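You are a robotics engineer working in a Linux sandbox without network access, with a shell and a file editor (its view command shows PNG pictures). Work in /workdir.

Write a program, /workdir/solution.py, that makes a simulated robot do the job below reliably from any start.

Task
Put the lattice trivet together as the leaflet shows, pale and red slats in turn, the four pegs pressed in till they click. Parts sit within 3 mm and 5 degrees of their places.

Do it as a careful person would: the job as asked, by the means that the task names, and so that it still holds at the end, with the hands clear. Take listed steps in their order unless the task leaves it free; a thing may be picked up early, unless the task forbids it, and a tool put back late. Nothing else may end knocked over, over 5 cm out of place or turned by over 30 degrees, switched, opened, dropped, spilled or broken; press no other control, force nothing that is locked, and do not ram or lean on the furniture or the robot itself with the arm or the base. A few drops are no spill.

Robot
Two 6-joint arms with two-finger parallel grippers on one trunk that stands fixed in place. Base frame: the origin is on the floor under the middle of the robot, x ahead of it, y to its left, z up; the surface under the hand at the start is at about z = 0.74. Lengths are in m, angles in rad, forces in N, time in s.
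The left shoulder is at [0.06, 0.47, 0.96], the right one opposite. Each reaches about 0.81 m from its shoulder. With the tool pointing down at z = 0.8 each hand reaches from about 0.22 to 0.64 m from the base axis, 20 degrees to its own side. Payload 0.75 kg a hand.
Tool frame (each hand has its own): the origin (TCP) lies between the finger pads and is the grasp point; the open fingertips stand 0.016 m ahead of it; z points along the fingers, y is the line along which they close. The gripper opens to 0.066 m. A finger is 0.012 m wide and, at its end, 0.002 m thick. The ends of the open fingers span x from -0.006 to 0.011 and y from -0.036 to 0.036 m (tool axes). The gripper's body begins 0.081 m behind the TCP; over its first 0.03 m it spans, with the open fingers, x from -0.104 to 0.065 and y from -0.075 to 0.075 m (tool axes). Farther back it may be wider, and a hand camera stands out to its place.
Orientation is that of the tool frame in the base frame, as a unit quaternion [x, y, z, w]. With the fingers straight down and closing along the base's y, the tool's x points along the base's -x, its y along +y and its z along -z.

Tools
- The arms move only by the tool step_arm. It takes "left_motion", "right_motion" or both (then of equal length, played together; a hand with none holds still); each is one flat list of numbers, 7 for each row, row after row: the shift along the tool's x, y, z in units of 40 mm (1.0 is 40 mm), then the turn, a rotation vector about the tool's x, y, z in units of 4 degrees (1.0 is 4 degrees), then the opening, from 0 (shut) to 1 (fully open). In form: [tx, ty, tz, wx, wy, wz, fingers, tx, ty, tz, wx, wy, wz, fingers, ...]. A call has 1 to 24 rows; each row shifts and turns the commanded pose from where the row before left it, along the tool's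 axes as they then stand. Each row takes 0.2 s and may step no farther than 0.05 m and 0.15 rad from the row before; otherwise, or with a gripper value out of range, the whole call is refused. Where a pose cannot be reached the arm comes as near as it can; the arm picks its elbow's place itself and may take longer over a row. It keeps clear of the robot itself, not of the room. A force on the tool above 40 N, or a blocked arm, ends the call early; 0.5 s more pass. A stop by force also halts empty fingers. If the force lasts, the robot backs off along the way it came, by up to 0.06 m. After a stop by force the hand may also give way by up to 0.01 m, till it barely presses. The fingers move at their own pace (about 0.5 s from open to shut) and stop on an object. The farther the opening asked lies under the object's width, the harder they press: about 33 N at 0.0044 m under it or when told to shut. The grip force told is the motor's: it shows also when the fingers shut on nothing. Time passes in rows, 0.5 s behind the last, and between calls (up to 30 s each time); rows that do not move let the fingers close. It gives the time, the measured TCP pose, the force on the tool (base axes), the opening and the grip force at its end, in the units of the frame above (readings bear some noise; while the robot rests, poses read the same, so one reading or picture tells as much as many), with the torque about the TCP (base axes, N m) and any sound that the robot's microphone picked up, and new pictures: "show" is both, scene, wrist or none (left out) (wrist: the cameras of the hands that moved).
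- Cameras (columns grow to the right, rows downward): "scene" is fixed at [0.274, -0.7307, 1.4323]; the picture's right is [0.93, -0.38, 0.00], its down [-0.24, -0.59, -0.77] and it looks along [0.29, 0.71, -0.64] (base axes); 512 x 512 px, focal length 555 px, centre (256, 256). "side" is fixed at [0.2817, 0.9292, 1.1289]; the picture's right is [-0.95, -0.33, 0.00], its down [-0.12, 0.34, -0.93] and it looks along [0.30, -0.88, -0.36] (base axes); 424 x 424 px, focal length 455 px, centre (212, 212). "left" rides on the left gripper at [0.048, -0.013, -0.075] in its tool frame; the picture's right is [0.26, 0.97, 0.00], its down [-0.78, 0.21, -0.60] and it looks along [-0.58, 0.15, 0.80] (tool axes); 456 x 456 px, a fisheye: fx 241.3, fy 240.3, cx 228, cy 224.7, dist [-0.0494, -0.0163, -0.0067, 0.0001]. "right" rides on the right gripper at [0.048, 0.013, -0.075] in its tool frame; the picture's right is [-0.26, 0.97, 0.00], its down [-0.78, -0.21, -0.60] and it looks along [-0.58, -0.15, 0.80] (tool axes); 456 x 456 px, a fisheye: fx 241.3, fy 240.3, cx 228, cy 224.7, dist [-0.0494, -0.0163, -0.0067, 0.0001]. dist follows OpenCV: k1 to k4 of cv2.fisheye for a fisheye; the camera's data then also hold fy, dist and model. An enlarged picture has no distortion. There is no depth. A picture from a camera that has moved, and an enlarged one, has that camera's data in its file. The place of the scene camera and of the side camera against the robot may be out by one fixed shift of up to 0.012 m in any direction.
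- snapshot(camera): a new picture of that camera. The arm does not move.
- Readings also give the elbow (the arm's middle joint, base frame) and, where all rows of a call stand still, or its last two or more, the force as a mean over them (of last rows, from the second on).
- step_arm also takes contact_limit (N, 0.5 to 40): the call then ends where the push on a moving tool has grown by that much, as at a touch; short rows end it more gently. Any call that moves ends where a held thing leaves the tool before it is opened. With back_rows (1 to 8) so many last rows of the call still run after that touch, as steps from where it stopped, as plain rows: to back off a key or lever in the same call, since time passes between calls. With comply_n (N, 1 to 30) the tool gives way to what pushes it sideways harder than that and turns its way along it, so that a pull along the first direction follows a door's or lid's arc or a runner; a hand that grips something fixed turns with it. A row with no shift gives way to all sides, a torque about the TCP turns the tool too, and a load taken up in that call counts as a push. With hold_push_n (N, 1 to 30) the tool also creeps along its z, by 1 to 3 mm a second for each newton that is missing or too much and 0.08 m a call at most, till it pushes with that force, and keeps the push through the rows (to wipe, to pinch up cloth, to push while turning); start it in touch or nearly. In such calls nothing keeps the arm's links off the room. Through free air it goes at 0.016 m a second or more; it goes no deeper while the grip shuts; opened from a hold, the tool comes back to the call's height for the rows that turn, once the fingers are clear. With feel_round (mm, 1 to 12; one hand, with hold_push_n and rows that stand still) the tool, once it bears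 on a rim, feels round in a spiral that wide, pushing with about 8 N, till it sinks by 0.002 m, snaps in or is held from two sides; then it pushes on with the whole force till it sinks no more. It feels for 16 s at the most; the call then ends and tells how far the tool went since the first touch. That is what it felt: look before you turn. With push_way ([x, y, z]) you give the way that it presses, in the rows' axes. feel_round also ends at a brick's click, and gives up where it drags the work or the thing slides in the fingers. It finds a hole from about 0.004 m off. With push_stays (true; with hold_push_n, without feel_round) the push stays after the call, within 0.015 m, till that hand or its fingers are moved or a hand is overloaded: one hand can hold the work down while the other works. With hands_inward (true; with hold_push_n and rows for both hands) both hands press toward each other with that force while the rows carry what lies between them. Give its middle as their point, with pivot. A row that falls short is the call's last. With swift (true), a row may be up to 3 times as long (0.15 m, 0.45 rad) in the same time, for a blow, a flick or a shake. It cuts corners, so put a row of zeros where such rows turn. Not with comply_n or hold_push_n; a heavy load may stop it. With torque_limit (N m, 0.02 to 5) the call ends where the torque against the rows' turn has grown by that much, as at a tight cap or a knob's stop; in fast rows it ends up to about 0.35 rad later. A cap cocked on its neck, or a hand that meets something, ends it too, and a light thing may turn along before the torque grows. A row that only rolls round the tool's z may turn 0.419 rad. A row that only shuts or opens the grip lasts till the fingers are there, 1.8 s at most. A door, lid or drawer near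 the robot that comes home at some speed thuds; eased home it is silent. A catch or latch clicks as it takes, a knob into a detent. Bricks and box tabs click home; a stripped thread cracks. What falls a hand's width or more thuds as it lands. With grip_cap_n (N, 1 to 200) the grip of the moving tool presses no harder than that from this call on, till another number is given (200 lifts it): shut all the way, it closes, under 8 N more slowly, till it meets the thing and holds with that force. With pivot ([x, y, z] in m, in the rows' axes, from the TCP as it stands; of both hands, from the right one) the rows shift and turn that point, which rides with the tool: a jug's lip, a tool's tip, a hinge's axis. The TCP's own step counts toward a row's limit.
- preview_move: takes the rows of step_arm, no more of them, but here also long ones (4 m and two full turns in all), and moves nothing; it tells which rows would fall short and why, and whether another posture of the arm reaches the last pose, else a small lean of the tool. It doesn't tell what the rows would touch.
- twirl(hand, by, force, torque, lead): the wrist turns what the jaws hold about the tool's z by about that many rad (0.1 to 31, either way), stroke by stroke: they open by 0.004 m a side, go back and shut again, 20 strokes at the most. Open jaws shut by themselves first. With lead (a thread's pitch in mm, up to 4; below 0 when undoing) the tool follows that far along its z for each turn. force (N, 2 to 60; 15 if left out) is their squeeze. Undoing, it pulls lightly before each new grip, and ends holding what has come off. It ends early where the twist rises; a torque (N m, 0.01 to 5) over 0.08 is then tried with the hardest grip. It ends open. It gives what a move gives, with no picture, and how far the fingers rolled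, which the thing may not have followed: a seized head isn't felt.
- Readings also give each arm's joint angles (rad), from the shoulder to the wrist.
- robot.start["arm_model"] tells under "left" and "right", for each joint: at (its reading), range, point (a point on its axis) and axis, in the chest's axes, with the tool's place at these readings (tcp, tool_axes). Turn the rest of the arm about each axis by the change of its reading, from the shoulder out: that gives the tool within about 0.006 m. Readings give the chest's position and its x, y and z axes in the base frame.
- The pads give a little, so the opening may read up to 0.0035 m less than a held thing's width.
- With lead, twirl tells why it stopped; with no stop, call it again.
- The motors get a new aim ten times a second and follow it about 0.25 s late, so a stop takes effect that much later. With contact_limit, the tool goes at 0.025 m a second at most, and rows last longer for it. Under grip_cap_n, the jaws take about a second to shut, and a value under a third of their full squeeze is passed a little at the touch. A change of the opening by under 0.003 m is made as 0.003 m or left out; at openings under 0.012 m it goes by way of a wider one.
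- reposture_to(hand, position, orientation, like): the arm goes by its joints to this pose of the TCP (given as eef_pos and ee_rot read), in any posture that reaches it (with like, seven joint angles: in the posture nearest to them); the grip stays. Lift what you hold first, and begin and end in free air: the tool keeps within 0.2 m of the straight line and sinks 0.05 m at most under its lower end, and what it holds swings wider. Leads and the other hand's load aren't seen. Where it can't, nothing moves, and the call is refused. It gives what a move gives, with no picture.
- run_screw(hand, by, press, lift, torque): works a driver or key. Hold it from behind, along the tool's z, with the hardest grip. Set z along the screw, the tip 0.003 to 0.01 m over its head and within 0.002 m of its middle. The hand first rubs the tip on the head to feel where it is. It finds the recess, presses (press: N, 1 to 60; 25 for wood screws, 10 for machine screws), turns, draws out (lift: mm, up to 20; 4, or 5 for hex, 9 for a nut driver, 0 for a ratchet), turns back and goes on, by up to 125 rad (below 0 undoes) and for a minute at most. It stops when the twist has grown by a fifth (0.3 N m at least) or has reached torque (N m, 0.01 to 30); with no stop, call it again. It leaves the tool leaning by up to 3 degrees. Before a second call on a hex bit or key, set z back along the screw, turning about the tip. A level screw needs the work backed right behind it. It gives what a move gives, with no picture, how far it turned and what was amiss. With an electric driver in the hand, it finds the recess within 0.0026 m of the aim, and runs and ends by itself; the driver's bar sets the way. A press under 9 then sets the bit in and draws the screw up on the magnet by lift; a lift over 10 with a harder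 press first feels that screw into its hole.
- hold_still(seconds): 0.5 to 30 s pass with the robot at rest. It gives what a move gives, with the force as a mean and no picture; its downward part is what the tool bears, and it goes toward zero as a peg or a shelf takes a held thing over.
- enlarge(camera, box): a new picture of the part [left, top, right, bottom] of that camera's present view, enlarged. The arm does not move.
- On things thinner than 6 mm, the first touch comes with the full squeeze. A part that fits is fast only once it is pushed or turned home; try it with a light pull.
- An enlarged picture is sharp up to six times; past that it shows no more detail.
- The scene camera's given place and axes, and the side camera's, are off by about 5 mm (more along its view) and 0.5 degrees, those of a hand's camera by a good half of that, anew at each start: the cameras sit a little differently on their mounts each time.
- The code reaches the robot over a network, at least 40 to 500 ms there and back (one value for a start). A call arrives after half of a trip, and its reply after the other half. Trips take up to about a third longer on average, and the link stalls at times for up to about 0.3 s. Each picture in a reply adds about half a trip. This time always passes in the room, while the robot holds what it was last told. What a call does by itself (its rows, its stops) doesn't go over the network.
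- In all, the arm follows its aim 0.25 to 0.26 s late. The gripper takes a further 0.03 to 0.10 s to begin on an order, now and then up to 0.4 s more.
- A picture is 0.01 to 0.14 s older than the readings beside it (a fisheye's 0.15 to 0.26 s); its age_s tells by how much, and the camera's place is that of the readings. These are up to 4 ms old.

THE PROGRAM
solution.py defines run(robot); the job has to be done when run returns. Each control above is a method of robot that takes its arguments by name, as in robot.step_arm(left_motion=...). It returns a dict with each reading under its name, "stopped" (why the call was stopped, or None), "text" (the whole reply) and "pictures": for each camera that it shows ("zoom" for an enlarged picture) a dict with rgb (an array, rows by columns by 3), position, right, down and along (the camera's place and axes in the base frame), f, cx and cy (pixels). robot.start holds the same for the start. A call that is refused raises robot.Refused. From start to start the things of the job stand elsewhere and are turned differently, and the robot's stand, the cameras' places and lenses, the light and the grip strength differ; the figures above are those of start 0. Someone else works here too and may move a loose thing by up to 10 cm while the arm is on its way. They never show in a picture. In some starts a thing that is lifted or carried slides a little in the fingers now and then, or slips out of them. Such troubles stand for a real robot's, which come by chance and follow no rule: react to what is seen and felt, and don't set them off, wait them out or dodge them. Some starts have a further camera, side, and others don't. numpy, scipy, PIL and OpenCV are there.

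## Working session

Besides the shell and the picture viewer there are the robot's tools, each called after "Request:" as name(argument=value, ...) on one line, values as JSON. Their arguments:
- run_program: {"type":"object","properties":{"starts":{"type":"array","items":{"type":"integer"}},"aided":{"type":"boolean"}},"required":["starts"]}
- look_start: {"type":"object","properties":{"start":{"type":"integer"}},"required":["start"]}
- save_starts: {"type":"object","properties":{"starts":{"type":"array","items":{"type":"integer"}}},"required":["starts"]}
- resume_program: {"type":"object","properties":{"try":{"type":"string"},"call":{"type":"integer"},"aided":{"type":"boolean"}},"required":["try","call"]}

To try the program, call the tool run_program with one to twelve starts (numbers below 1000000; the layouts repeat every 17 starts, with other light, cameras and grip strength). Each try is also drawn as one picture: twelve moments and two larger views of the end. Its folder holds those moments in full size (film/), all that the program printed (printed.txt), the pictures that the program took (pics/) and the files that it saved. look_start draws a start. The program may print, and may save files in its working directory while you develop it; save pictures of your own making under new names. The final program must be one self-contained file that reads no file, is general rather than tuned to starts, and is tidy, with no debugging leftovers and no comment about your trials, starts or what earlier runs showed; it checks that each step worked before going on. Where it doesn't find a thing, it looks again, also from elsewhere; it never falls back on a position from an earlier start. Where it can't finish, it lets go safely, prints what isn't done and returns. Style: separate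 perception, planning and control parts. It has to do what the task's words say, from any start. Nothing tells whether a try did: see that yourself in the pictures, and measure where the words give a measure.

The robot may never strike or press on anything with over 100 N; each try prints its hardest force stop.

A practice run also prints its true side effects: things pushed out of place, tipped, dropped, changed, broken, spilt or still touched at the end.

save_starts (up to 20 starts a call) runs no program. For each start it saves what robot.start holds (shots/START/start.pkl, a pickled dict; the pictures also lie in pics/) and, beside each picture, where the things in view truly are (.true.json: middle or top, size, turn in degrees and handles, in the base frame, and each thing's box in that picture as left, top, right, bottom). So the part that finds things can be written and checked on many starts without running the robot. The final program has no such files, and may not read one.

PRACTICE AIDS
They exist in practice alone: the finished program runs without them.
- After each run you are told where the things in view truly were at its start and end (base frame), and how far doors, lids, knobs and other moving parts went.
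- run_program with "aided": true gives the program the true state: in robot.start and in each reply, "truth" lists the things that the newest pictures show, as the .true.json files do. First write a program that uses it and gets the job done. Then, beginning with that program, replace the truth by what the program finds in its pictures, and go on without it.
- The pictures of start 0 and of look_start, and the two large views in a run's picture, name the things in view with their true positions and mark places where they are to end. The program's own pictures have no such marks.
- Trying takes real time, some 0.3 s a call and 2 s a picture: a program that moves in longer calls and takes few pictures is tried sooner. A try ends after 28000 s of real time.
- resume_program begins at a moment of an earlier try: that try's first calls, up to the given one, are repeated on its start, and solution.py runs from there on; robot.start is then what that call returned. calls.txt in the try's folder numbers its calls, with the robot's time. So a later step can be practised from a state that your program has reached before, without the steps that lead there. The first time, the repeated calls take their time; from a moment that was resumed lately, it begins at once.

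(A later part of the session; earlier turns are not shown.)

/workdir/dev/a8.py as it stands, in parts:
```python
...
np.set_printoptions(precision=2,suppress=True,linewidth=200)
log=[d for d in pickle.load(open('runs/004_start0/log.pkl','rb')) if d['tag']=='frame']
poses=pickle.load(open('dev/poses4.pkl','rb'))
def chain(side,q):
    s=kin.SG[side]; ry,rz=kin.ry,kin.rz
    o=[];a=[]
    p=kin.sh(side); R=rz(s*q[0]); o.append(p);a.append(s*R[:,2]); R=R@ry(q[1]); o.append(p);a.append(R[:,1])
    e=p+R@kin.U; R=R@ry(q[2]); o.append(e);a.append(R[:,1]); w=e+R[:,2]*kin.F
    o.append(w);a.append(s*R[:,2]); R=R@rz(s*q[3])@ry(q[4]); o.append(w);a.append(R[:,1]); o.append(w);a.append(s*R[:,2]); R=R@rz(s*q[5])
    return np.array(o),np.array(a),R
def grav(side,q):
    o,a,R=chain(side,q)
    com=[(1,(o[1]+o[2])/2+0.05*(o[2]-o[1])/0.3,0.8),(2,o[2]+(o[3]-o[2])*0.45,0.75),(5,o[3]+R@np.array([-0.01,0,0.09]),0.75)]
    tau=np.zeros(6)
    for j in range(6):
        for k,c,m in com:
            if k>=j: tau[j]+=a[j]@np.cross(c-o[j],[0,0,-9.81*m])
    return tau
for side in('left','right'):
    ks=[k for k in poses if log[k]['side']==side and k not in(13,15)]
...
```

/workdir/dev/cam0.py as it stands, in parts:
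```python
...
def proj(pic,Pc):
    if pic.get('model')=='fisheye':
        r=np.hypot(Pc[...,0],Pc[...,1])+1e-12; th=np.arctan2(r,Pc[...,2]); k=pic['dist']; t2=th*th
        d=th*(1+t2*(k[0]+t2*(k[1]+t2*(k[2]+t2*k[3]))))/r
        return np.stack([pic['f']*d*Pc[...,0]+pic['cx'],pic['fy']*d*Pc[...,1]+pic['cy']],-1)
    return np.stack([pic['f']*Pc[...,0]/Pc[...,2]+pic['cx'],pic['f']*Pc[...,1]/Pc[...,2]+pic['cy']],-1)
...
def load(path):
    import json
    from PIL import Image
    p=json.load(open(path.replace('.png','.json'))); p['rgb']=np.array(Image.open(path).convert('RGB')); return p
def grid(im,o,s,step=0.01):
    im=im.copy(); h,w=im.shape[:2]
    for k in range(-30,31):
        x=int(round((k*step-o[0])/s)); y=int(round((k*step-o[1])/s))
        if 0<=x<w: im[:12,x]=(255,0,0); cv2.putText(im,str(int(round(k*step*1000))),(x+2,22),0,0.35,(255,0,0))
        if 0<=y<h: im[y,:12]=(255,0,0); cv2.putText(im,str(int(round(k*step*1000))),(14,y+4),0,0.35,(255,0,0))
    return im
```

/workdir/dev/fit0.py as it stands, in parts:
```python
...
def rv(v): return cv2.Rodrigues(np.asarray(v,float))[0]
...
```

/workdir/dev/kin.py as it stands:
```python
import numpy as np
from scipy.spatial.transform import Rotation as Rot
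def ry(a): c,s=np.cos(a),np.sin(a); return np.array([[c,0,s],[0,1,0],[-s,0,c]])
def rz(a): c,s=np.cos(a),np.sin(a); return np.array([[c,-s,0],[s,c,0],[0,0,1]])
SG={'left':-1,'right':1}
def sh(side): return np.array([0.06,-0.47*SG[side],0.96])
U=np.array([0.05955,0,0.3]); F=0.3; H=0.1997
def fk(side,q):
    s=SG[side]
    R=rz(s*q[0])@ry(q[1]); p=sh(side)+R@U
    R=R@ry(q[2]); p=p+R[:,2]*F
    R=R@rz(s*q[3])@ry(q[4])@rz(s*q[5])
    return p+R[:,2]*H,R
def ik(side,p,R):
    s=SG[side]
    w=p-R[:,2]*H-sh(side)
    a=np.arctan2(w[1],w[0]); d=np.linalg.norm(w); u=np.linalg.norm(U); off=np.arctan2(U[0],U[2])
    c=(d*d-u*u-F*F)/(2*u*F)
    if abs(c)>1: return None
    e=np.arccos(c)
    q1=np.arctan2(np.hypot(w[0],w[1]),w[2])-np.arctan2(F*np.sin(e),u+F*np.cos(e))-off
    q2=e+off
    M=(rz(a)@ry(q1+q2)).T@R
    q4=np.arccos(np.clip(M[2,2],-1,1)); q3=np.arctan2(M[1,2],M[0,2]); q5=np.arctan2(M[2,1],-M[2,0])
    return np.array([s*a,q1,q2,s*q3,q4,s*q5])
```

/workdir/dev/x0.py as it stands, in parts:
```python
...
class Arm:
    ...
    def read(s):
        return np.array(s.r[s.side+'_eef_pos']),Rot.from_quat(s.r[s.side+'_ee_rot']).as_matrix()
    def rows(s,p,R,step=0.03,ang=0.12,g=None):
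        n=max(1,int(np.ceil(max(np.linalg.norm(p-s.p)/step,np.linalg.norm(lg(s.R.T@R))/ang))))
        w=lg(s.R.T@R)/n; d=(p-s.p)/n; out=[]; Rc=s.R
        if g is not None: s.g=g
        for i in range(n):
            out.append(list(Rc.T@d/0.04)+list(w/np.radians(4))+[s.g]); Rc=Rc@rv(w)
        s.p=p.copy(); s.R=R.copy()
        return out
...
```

View /workdir/pics/m.png

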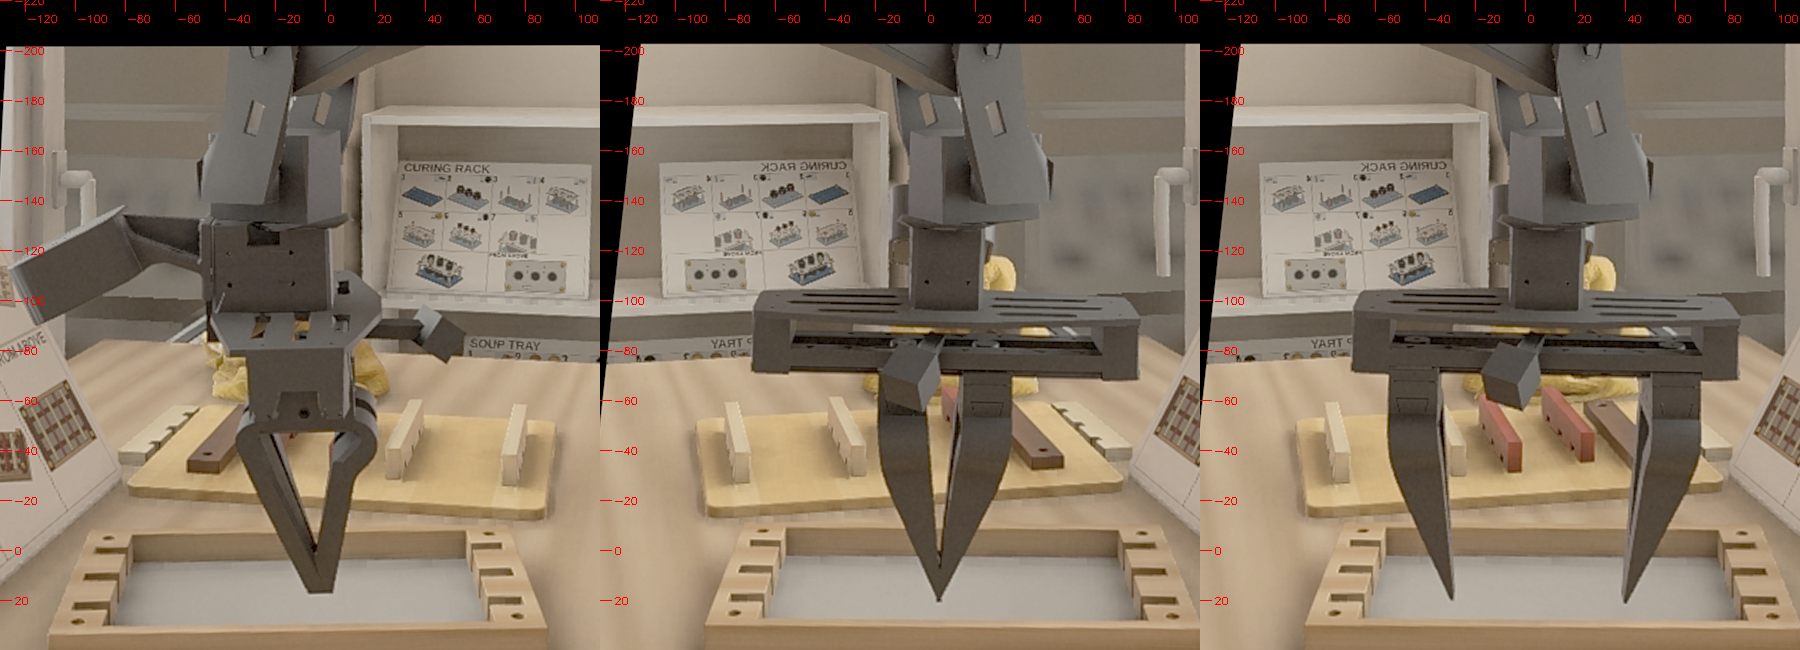

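View /workdir/pics/m2.png

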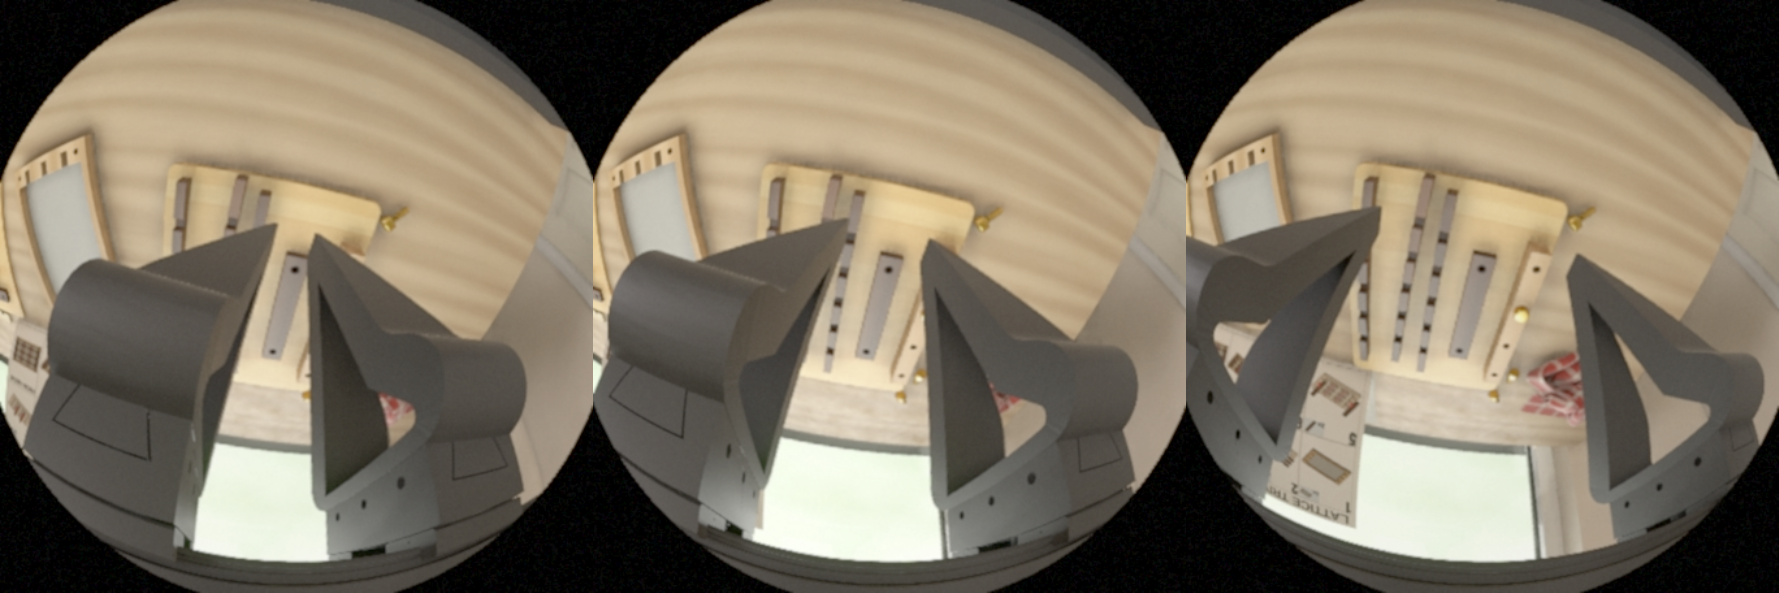

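```bash
cd /workdir; python3 dev/a8.py 2>&1 | grep -E "^(left|right|0 rms|1 rms)"; cat > dev/b4.py <<'E'
import sys; sys.path.insert(0,'dev')
from cam0 import *
from fit0 import rv
import pickle,json
from PIL import Image
log=[x for x in pickle.load(open('runs/004_start0/log.pkl','rb')) if x['tag']=='fingers']
ims=[]
for x in log:
    im=x['pic']['rgb'][150:260,140:330]; im=cv2.resize((255*(im/255.)**0.6).astype(np.uint8),None,fx=4,fy=4,interpolation=cv2.INTER_CUBIC)
    for u in range(140,330,10): im[:8,(u-140)*4]=(255,0,0); cv2.putText(im,str(u),((u-140)*4+1,18),0,.35,(255,0,0))
    for v in range(150,260,10): im[(v-150)*4,:8]=(255,0,0); cv2.putText(im,str(v),(9,(v-150)*4+4),0,.35,(255,0,0))
    ims.append(im)
Image.fromarray(np.vstack([np.hstack([ims[0],ims[2]]),np.hstack([ims[3],ims[4]])])).save('pics/m.png')
E
python3 dev/b4.py
```

```text
left [[0.2555, 0.9668, 0.0012], [-0.7756, 0.2057, -0.5968], [-0.5772, 0.1516, 0.8024]] [ 48.12 -12.71 -74.31] [0.31 0.19 0.19]
0 rms [0.67 0.72 0.36 0.17 0.14 0.11] dq [ -8.02   2.03  -5.4    6.57  20.5  -27.55] c [-0.  0.  0. -0. -0.  0.] he [0.14 0.03 0.02] [-0.63  2.07  0.67] fr [ 6.48 -0.23  0.18 -0.07 -0.03 -0.03]
1 rms [0.66 0.72 0.36 0.17 0.14 0.11] dq [ -8.07   3.46   0.88   6.69  19.87 -27.78] c [ 0.   -0.13 -2.22  0.62  7.85 33.97] he [0.13 0.03 0.03] [-0.6   2.07  0.71] fr [ 6.45 -0.19  0.15 -0.07 -0.03 -0.03]
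right [[-0.2563, 0.9666, 0.0012], [-0.7758, -0.2049, -0.5968], [-0.5766, -0.1539, 0.8024]] [ 48.24  12.49 -74.97] [0.34 0.25 0.2 ]
0 rms [0.82 0.51 0.4  0.21 0.2  0.18] dq [ 13.79  -6.49   9.51 -23.69 -23.37  -3.11] c [-0. -0. -0.  0. -0.  0.] he [-0.21  0.45  0.19] [-3.55  2.15  2.98] fr [ 3.16  0.1   0.08  0.06 -0.03  0.01]
1 rms [0.84 0.48 0.38 0.21 0.19 0.18] dq [ 13.71  -6.02  13.76 -23.58 -22.94  -2.79] c [  0.    -0.01  -1.41  -0.91  -3.65 -42.34] he [-0.21  0.45  0.19] [-3.51  2.17  2.83] fr [ 3.04  0.1   0.08  0.05 -0.03  0.01]
```

View /workdir/pics/m.png

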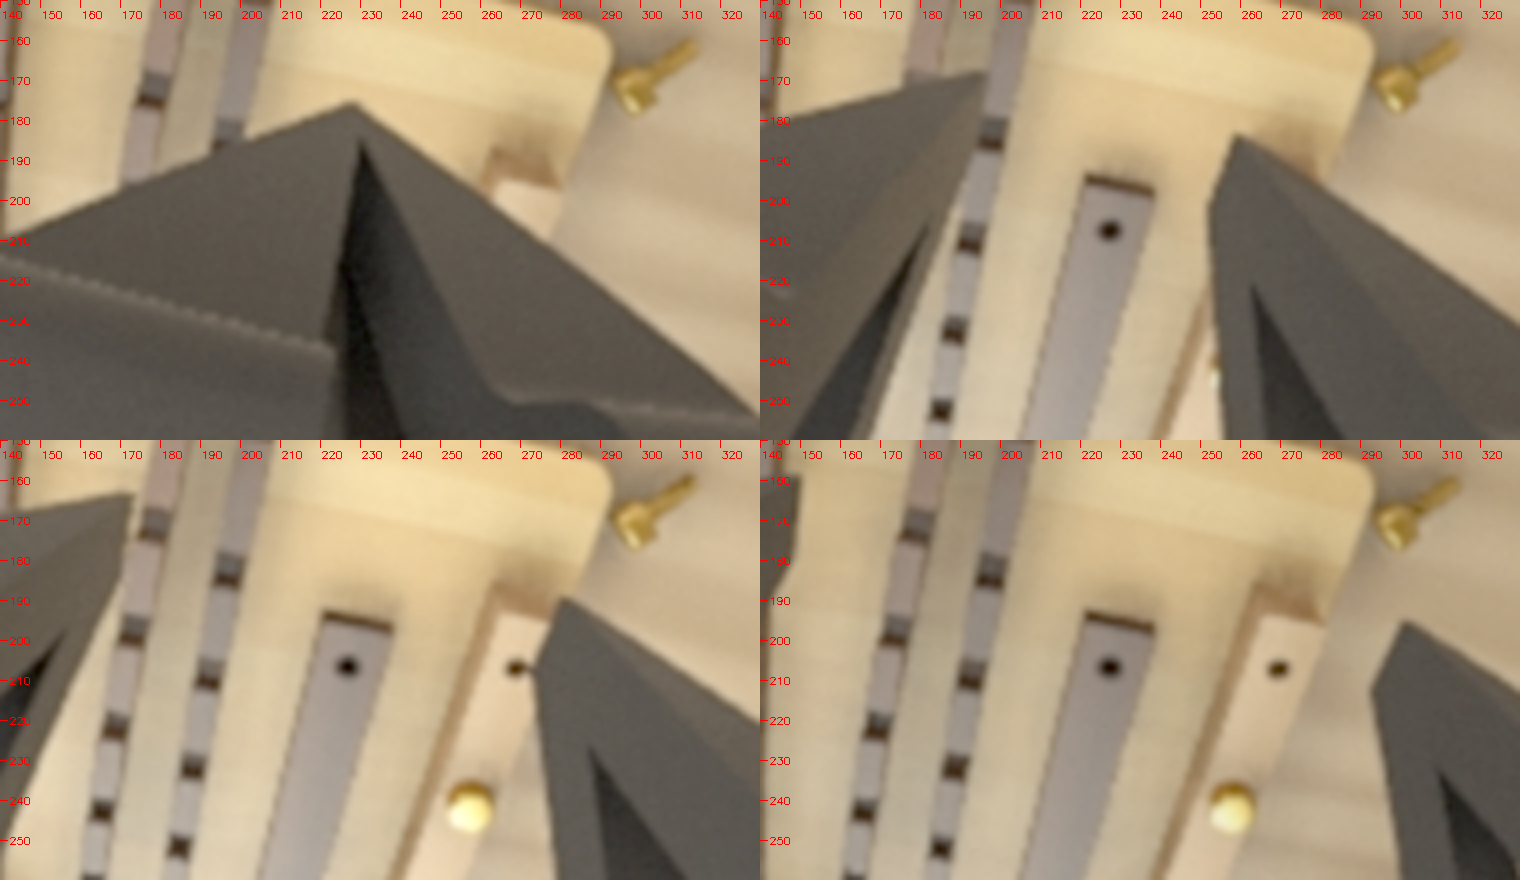

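```bash
cd /workdir; cat > dev/b5.py <<'E'
import sys; sys.path.insert(0,'dev')
from cam0 import *
from fit0 import rv
import pickle,json
from PIL import Image
np.set_printoptions(precision=2,suppress=True,linewidth=200)
log=[x for x in pickle.load(open('runs/004_start0/log.pkl','rb')) if x['tag']=='fingers']
pic=log[0]['pic']
Rh=np.array([[0.2555,0.9668,0.0012],[-0.7756,0.2057,-0.5968],[-0.5772,0.1516,0.8024]]).T@rv(np.radians([.14,.03,.02])); th=np.array([48.12-.63,-12.71+2.07,-74.31+.67])/1000
up=[(0,228,175.3),(-.0261,196.5,167.5),(.0261,258.5,183),(-.0461,173.3,163),(.0461,280.3,189),(-.0661,150.5,158.5),(.0661,301,195)]
lo=[(.0261,252,201),(.0461,273,207),(.0661,292.8,212.3)]
def f(x): return np.ravel([proj(pic,(np.array([x[0],x[1]+g/2+np.sign(g)*x[4],x[2]])-th)@Rh)-(u,v) for g,u,v in up]+[proj(pic,(np.array([x[3],x[1]+g/2+x[4],x[2]])-th)@Rh)-(u,v) for g,u,v in lo])
s=least_squares(f,[.008,0,.016,-.004,0]); print(s.x*1000,s.fun)
S=np.array([[16,-3.5,8.5,0,1.5],[-20,-19,14,2,17],[-34,-25,25,3,22],[-48,-27,29,4,25],[-75,-22,22,6,25]])/1000
ims=[]
for x in [log[i] for i in(1,2,4)]:
    g=x['r']['left_finger_gap']; im=(255*(x['pic']['rgb']/255.)**0.6).astype(np.uint8); im=cv2.resize(im,None,fx=1.3,fy=1.3)
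    for sg in(1,-1):
        C=np.array([[[r[i],sg*(g/2+r[j]),r[0]] for i,j in((1,3),(2,3),(2,4),(1,4))] for r in S])
        for a,b in zip(C,C[1:]):
            segs=[(a[k],b[k]) for k in range(4)]+[(b[k],b[k-1]) for k in range(4)]
            for p,q in segs:
                uv=proj(pic,(np.linspace(p,q,6)-th)@Rh)*1.3
                cv2.polylines(im,[uv.astype(np.int32)],False,(255,0,0))
    ims.append(im)
Image.fromarray(np.hstack(ims)).save('pics/m.png')
E
python3 dev/b5.py
```

```text
[ 7.39  0.01 16.59 -2.24  0.18] [ 0.26 -0.02  0.24  0.65  0.3  -0.17 -0.24  0.26  0.29 -0.38 -0.41  0.39 -0.11 -0.68 -0.14  0.66 -0.06 -0.24 -0.09 -0.59]
```

View /workdir/pics/m.png

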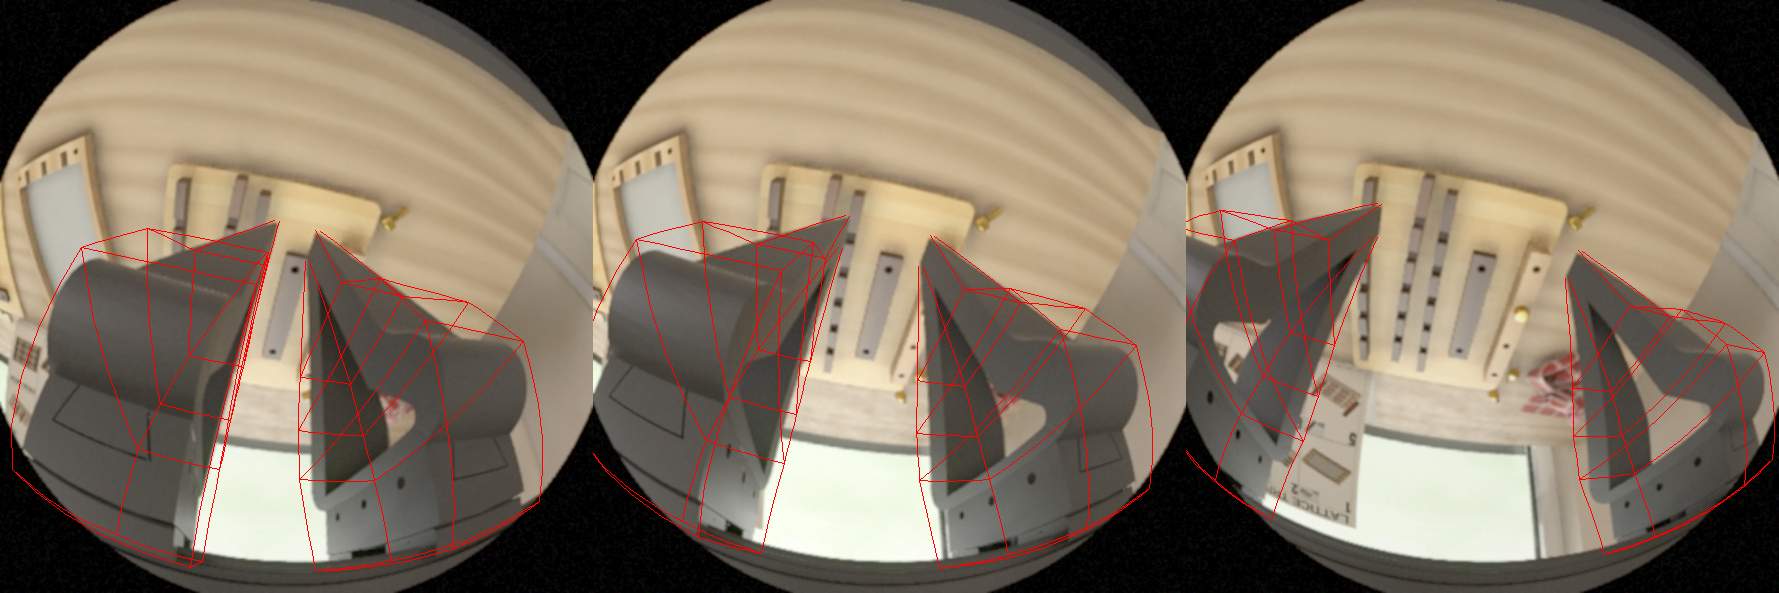

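```bash
mkdir -p /workdir/src && cd /workdir/src && cat > p0_head.py <<'E'
"""Puts the lattice trivet together with two arms and their hand cameras.

The file has five parts: models (geometry, shapes, kinematics), perception,
planning, control, and the job that ties them together.
"""
import itertools

import cv2
import numpy as np
from scipy.optimize import least_squares
from scipy.spatial.transform import Rotation

MM = 0.001
DEG = np.pi / 180
X, Y, Z = np.eye(3)


class Trouble(Exception):
    """A step did not work out."""


# =============================================================================
# Models: geometry
# =============================================================================

def turn(vector):
    """Rotation matrices of rotation vectors."""
    vector = np.array(vector, float)
    return Rotation.from_rotvec(vector.reshape(-1, 3)).as_matrix().reshape(vector.shape + (3,))


def rotvec(rotation):
    """Rotation vectors of rotation matrices or poses."""
    matrix = np.array(rotation[..., :3, :3])
    return Rotation.from_matrix(matrix.reshape(-1, 3, 3)).as_rotvec().reshape(matrix.shape[:-1])


def pose(rotation=np.eye(3), position=(0, 0, 0)):
    """Homogeneous matrices from rotations and positions."""
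    rotation, position = np.asarray(rotation), np.asarray(position)
    out = np.zeros(np.broadcast_shapes(rotation.shape[:-2], position.shape[:-1]) + (4, 4))
    out[..., :3, :3], out[..., :3, 3], out[..., 3, 3] = rotation, position, 1
    return out


def shift(vector):
    return pose(position=vector)


def spin(axis, angle):
    return pose(turn(np.multiply.outer(angle, axis)))


def nudge(twist):
    """The pose of a six-vector: a rotation vector, then a shift."""
    return pose(turn(twist[..., :3]), twist[..., 3:])


def twist_of(step):
    return np.concatenate([rotvec(step), step[..., :3, 3]], -1)


def flat_pose(x, y, z, yaw):
    return pose(turn(np.multiply.outer(yaw, Z)), np.stack(np.broadcast_arrays(x, y, z), -1))


def yaw_of(where):
    return np.arctan2(where[..., 1, 0], where[..., 0, 0])


def inverse(where):
    back = np.swapaxes(where[..., :3, :3], -1, -2)
    return pose(back, -(back @ where[..., :3, 3:])[..., 0])


def apply(where, points):
    return points @ np.swapaxes(where[..., :3, :3], -1, -2) + where[..., None, :3, 3]


def between(start, end, share):
    """Poses on the straight way from one pose to another."""
    share = np.asarray(share)[..., None]
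    rotation = start[:3, :3] @ turn(share * rotvec(inverse(start) @ end))
    return pose(rotation, start[:3, 3] + share * (end[:3, 3] - start[:3, 3]))


def norm(vectors):
    return np.linalg.norm(vectors, axis=-1)


def unit(vectors):
    return vectors / np.maximum(norm(vectors), 1e-12)[..., None]


def wrap(angle, period=2 * np.pi):
    return (angle + period / 2) % period - period / 2


def combinations(*values):
    """Every combination of the given values, as one array for each of them."""
    return [grid.ravel() for grid in np.meshgrid(*values, indexing="ij")]


def box_points(box, spacing):
    """Points spread over the faces of a box, given by two opposite corners."""
    low, high = np.asarray(box, float)
    axes = [np.linspace(a, b, int(np.ceil((b - a) / spacing)) + 1) for a, b in zip(low, high)]
    points = np.stack(combinations(*axes), 1)
    return points[((points == low) | (points == high)).any(1)]


def box_distance(points, box):
    """Distance of points from a box, negative inside."""
    excess = np.maximum(box[0] - points, points - box[1])
    return norm(np.maximum(excess, 0)) + np.minimum(excess.max(-1), 0)


def first_hit(eye, points, boxes):
    """Where the rays from eye through points first meet boxes; 1 is at the point."""
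    ray = points - eye
    ray = np.where(np.abs(ray) < 1e-9, 1e-9, ray)[:, None]
    a, b = (boxes[:, 0] - eye) / ray, (boxes[:, 1] - eye) / ray
    near, far = np.minimum(a, b).max(-1), np.maximum(a, b).min(-1)
    return np.where((near < far) & (far > 0), near, np.inf).min(1)


E
cat > p1_model.py <<'E'
# =============================================================================
# Models: the parts of the trivet
# =============================================================================

TABLE = 0.74
BOARD_THICKNESS = 0.010
FRAME_HEIGHT = 0.025
POCKET_DEPTH = 0.020
RUNNER_ROWS = np.array([-45, 0, 45]) * MM
SLAT_ROWS = np.array([-86, -43, 0, 43, 86]) * MM
HOLE_X, HOLE_Y = 0.130, 0.068
NOTCH_WIDTH = 0.013
CHAMFER = 0.0015


def line_edge(start, end, face, other_face, convex=True):
    """Samples of an edge: point, tangent, its faces' normals, convexity, length."""
    start, end = np.asarray(start, float), np.asarray(end, float)
    length = norm(end - start)
    count = max(3, int(length / 0.005))
    points = start + np.outer((np.arange(count) + 0.8) / (count + 0.6), end - start)
    rest = np.r_[unit(end - start), face, other_face, convex, length / count]
    return np.c_[points, np.tile(rest, (count, 1))]


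def round_edge(centre, radius, face, outward=1):
    """Samples of a cylinder's rim, or with outward -1 of a hole's."""
    angles = np.arange(16) * np.pi / 8
    spokes = np.c_[np.cos(angles), np.sin(angles), 0 * angles]
    return np.c_[centre + radius * spokes, np.cross(Z, spokes), np.tile(face, (16, 1)),
                 outward * spokes, np.ones(16), np.full(16, radius * np.pi / 8)]


def prism_edges(outline, axis, depth, pocket=False):
    """Edges of a prism that reaches from its anticlockwise outline against axis."""
    ahead = np.roll(outline, -1, 0)
    normals = unit(np.cross(ahead - outline, axis)) * (-1 if pocket else 1)
    drop, edges = -depth * axis, []
    for i, (a, b) in enumerate(zip(outline, ahead)):
        if norm(b - a) > 2 * CHAMFER:
            edges.append(line_edge(a, b, axis, normals[i]))
            edges.append(line_edge(a + drop, b + drop, axis if pocket else -axis, normals[i], not pocket))
        edges.append(line_edge(a, a + drop, normals[i - 1], normals[i], normals[i - 1] @ (b - a) < 0))
    return edges


def rectangle(half_x, half_y, z):
    return np.array([[-half_x, -half_y, z], [half_x, -half_y, z], [half_x, half_y, z], [-half_x, half_y, z]])


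class Shape:
    """A part's solid as boxes and its edges as samples, z up as in the finished trivet."""

    def __init__(self, name, material, boxes, edges):
        self.name, self.material = name, material
        self.boxes = np.sort(np.array(boxes, float), axis=1)
        self.bounds = np.array([self.boxes[:, 0].min(0), self.boxes[:, 1].max(0)])
        self.size = self.bounds[1] - self.bounds[0]
        self.edges = np.vstack(edges)
        self.points = np.vstack([box_points(box, 0.013) for box in self.boxes])

    def edges_from(self, eye):
        """The edge samples for an eye at this place in the shape's frame."""
        return self.edges

    def covers(self, eye, points):
        """Whether the rays from eye through points meet the shape's material."""
        return np.isfinite(first_hit(eye, points, self.boxes))


class NotchedBar(Shape):
    """A runner (notches up, way 1) or a slat (notches down, way -1)."""

    def __init__(self, name, material, length, height, rows, depth, way):
        half, top, side, c = length / 2, height / 2, 0.006, CHAMFER
        ends = np.r_[half, np.add.outer(rows[::-1], [NOTCH_WIDTH / 2, -NOTCH_WIDTH / 2]).ravel(), -half]
        profile = [(-half, -top), (half, -top)]
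        boxes = [[[-half, -side, -top * way], [half, side, (top - depth) * way]]]
        for a, b in ends.reshape(-1, 2):
            profile += [(a, top - depth)] * bool(a < half)
            profile += [(a, top - c), (a - c, top), (b + c, top), (b, top - c)]
            profile += [(b, top - depth)] * bool(b > -half)
            boxes.append([[a, -side, -top * way], [b, side, top * way]])
        outline = np.array([(x, -side * way, z * way) for x, z in profile])
        super().__init__(name, material, boxes, prism_edges(outline, -Y * way, 2 * side))
        self.rows = rows


class EndBar(Shape):
    def __init__(self):
        edges = prism_edges(rectangle(0.085, 0.014, 0.006), Z, 0.012)
        for x, way in itertools.product((-HOLE_Y, HOLE_Y), (-1, 1)):
            edges.append(round_edge([x, 0, 0.006 * way], 0.0047, Z * way, 0))
        super().__init__("end bar", "dark", [[[-0.085, -0.014, -0.006], [0.085, 0.014, 0.006]]], edges)


class Peg(Shape):
    """A peg with its origin in the middle of its head and its shaft along -z."""

    CYLINDERS = ((0.009, -0.006, 0.006), (0.004, -0.031, -0.006))

    def __init__(self):
        boxes = [[[-r, -r, low], [r, r, high]] for r, low, high in self.CYLINDERS]
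        edges = [round_edge([0, 0, 0.006], 0.0087, Z), round_edge([0, 0, -0.006], 0.009, -Z),
                 round_edge([0, 0, -0.031], 0.0028, -Z)]
        super().__init__("peg", "brass", boxes, edges)
        self.boxes = self.boxes * [0.8, 0.8, 1]
        self.points = self.edges[:, :3]

    def edges_from(self, eye):
        edges, towards = [self.edges], unit(eye * [1, 1, 0])
        for (radius, low, high), way in itertools.product(self.CYLINDERS, (-1, 1)):
            side = radius * way * np.cross(Z, towards)
            for a, b in ((low + MM, (low + high) / 2), ((low + high) / 2, high - MM)):
                edges.append(line_edge(side + a * Z, side + b * Z, towards, -towards))
        return np.vstack(edges)

    def covers(self, eye, points):
        ray, hit = points - eye, np.zeros(len(points), bool)
        nearest = -(ray[:, :2] @ eye[:2]) / np.maximum((ray[:, :2] ** 2).sum(1), 1e-12)
        for radius, low, high in self.CYLINDERS:
            ends = (np.array([[low], [high]]) - eye[2]) / np.where(ray[:, 2] == 0, 1e-9, ray[:, 2])
            share = np.clip(nearest, ends.min(0), ends.max(0))
            hit |= norm(eye[:2] + share[:, None] * ray[:, :2]) < radius
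        return hit


class Frame(Shape):
    """The frame with its origin in the middle of its top; its material is the grey floor."""

    OUTER, INNER, SLOT_END, SLOT_HALF = (0.145, 0.085), (0.115, 0.075), 0.1367, 0.0066

    def __init__(self):
        (ox, oy), (ix, iy), end, low = self.OUTER, self.INNER, self.SLOT_END, -FRAME_HEIGHT
        steps = np.r_[-iy, np.add.outer(RUNNER_ROWS, [-self.SLOT_HALF, self.SLOT_HALF]).ravel(), iy]
        side = [(end if i % 2 else ix, y, 0) for i in range(7) for y in steps[i:i + 2]]
        pocket = np.vstack([side, np.multiply(side, [-1, -1, 0])])
        edges = prism_edges(rectangle(ox, oy, 0), Z, FRAME_HEIGHT) + prism_edges(pocket, Z, POCKET_DEPTH, True)
        edges = [edge[edge[:, 2] > low + MM] for edge in edges]
        boxes = [[[-ox, -oy, low], [ox, oy, -POCKET_DEPTH]]]
        for way in (-1, 1):
            boxes += [[[-ox, way * iy, low], [ox, way * oy, 0]], [[way * end, -oy, low], [way * ox, oy, 0]]]
            boxes += [[[way * ix, a, low], [way * ox, b, 0]] for a, b in steps.reshape(-1, 2)]
            edges += [round_edge([way * HOLE_X, y, 0], 0.0044, Z, 0) for y in (-HOLE_Y, HOLE_Y)]
        super().__init__("frame", "grey", boxes, edges)

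    def covers(self, eye, points):
        floor = first_hit(eye, points, self.boxes[:1])
        return floor < first_hit(eye, points, self.boxes[1:] + np.array([[-1e-5], [1e-5]]))


FRAME = Frame()
RUNNER = NotchedBar("runner", "dark", 0.272, 0.020, SLAT_ROWS, 0.010, 1)
PALE_SLAT = NotchedBar("pale slat", "pale", 0.146, 0.026, RUNNER_ROWS, 0.007, -1)
RED_SLAT = NotchedBar("red slat", "red", 0.146, 0.026, RUNNER_ROWS, 0.007, -1)
END_BAR = EndBar()
PEG = Peg()

# The leaflet's steps in order: a shape and its place in the frame's frame.
STEPS = (
    [(RUNNER, flat_pose(0, y, -0.010, 0)) for y in RUNNER_ROWS]
    + [(PALE_SLAT, flat_pose(x, 0, -0.004, np.pi / 2)) for x in SLAT_ROWS[::2]]
    + [(RED_SLAT, flat_pose(x, 0, -0.004, np.pi / 2)) for x in SLAT_ROWS[1::2]]
    + [(END_BAR, flat_pose(x, 0, 0.006, np.pi / 2)) for x in (-HOLE_X, HOLE_X)]
    + [(PEG, flat_pose(x, y, 0.018, 0)) for x in (-HOLE_X, HOLE_X) for y in (-HOLE_Y, HOLE_Y)]
)


class Thing:
    """A shape at a pose, and how well the pictures bear that out."""

    def __init__(self, shape, where, score=1.0):
        self.shape, self.pose, self.score = shape, where, score

    @property
    def position(self):
        return self.pose[:3, 3]

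    @property
    def points(self):
        return apply(self.pose, self.shape.points)


# =============================================================================
# Models: the arms
# =============================================================================

UPPER_ARM = np.array([0.05955, 0, 0.3])
FOREARM = 0.3
HAND = 0.1997
JOINT_LOW = np.array([-1.6, -1.6, 0.15, -2.2, 0.12, -2.85])
JOINT_HIGH = np.array([1.6, 1.18, 2.9, 2.2, 2.1, 2.85])
FULL_OPENING = 0.066
FINGERTIP = np.array([0.0025, 0, 0.0163])

# Cross sections of a finger: z, least and greatest x, inner and outer y from its pad.
FINGER = np.array([[16.3, -2.4, 7.6, 0, 1.2], [-20, -18, 13.5, 3, 16], [-32, -24, 16, 4.5, 20],
                   [-40, -27, 25, 5, 22], [-48, -28, 27, 5.5, 23], [-75, -21, 20, 6.5, 23]]) * MM


def finger_corners(gap, heights):
    """Corners of both fingers' cross sections, by finger, height and corner."""
    z, low, high, inner, outer = [np.interp(-heights, -FINGER[:, 0], column) for column in FINGER.T]
    corners = np.array([[x, gap / 2 + y, z] for x in (low, high) for y in (inner, outer)]).transpose(2, 0, 1)
    return np.array([corners, corners * [1, -1, 1]])


def finger_points(gap):
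    corners = finger_corners(gap, np.array([16.3, 11, 5, -3, -12, -22, -32, -42, -55, -68]) * MM)
    return np.vstack([corners.reshape(-1, 3), corners[:, :, 1::2].mean(2).reshape(-1, 3)])


PALM_POINTS = np.vstack([
    box_points(np.array([[-22, -75, -100], [22, 75, -70]]) * MM, 0.025),
    box_points(np.array([[-35, -30, -200], [35, 30, -90]]) * MM, 0.04),
    box_points(np.array([[38, -24, -86], [61, 24, -66]]) * MM, 0.025),
    apply(pose(turn(25 * DEG * Y), [-0.088, 0, -0.116]), box_points([[-.023, -.023, -.014], [.023, .023, .014]], .025)),
])


class Kinematics:
    """Joint angles and tool poses of one arm."""

    def __init__(self, side):
        self.sign = -1 if side == "left" else 1
        self.shoulder = np.array([0.06, -0.47 * self.sign, 0.96])

    def links(self, joints):
        """Poses of the elbow, the wrist and the tool."""
        q = np.moveaxis(np.asarray(joints), -1, 0)
        elbow = shift(self.shoulder) @ spin(Z, self.sign * q[0]) @ spin(Y, q[1]) @ shift(UPPER_ARM)
        wrist = elbow @ spin(Y, q[2]) @ shift(FOREARM * Z)
        hand = spin(Z, self.sign * q[3]) @ spin(Y, q[4]) @ spin(Z, self.sign * q[5]) @ shift(HAND * Z)
        return elbow, wrist, wrist @ hand

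    def tool(self, joints):
        return self.links(joints)[2]

    def stretch(self, tool):
        """Distance from the shoulder to the wrist."""
        return norm(tool[..., :3, 3] - HAND * tool[..., :3, 2] - self.shoulder)

    def joints(self, tool):
        wrist = tool[..., :3, 3] - HAND * tool[..., :3, 2] - self.shoulder
        upper, skew = norm(UPPER_ARM), np.arctan2(UPPER_ARM[0], UPPER_ARM[2])
        bend = np.arccos(np.clip((norm(wrist) ** 2 - upper ** 2 - FOREARM ** 2) / (2 * upper * FOREARM), -1, 1))
        waist = np.arctan2(wrist[..., 1], wrist[..., 0])
        shoulder = (np.arctan2(norm(wrist[..., :2]), wrist[..., 2]) - skew
                    - np.arctan2(FOREARM * np.sin(bend), upper + FOREARM * np.cos(bend)))
        rest = inverse(spin(Z, waist) @ spin(Y, shoulder + bend + skew)) @ tool
        return np.stack([self.sign * waist, shoulder, bend + skew,
                         self.sign * np.arctan2(rest[..., 1, 2], rest[..., 0, 2]),
                         np.arccos(np.clip(rest[..., 2, 2], -1, 1)),
                         self.sign * np.arctan2(rest[..., 2, 1], -rest[..., 2, 0])], -1)

    def reaches(self, tool, limit):
        """Whether the tool poses lie within the joints' ranges and this stretch."""
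        joints = self.joints(tool)
        return (self.stretch(tool) < limit) & ((joints > JOINT_LOW) & (joints < JOINT_HIGH)).all(-1)

    def shoulder_load(self, joints):
        """Torque of the arm's weight at the shoulder."""
        elbow, wrist, tool = [norm(link[..., :2, 3] - self.shoulder[:2]) for link in self.links(joints)]
        return 9.3 * elbow + 7.4 * wrist + 4.0 * tool


E
cd /workdir; cat > dev/t1.py <<'E'
import sys; sys.path.insert(0,'dev')
exec(open('src/p0_head.py').read()+open('src/p1_model.py').read())
import kin
src=open('dev/a8.py').read(); exec(src[src.index('def chain'):src.index("for side in('left'")])
for side in('left','right'):
    K=Kinematics(side)
    for q in ([.5,.3,1.2,.2,1.2,-.4],[.9,.9,.5,-.3,1.5,2],[0,-.2,2,0,1.2,0]):
        q=np.array(q); T=K.tool(q); p,R=kin.fk(side,q); print(np.abs(T-pose(R,p)).max(),np.abs(K.joints(T)-q).max(),K.shoulder_load(q),grav(side,q)[1])
for s in(FRAME,RUNNER,PALE_SLAT,END_BAR,PEG): print(s.name,s.edges.shape,len(s.points),s.size)
print(len(PALM_POINTS),len(finger_points(.02)))
E
python3 dev/t1.py
```

```text
4.440892098500626e-16 6.661338147750939e-16 6.769738342518654 6.438736542603522
3.3306690738754696e-16 8.881784197001252e-16 9.197274697082358 8.700131422980832
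3.3306690738754696e-16 6.661338147750939e-16 3.440686107532699 3.258405269664009
4.440892098500626e-16 6.661338147750939e-16 6.769738342518654 6.438736542603522
3.3306690738754696e-16 8.881784197001252e-16 9.197274697082358 8.700131422980832
3.3306690738754696e-16 6.661338147750939e-16 3.440686107532699 3.258405269664009
frame (774, 14) 1500 [0.29  0.17  0.025]
runner (390, 14) 244 [0.272 0.012 0.02 ]
pale slat (232, 14) 162 [0.146 0.012 0.026]
end bar (232, 14) 120 [0.17  0.028 0.012]
peg (48, 14) 48 [0.018 0.018 0.037]
130 100
```

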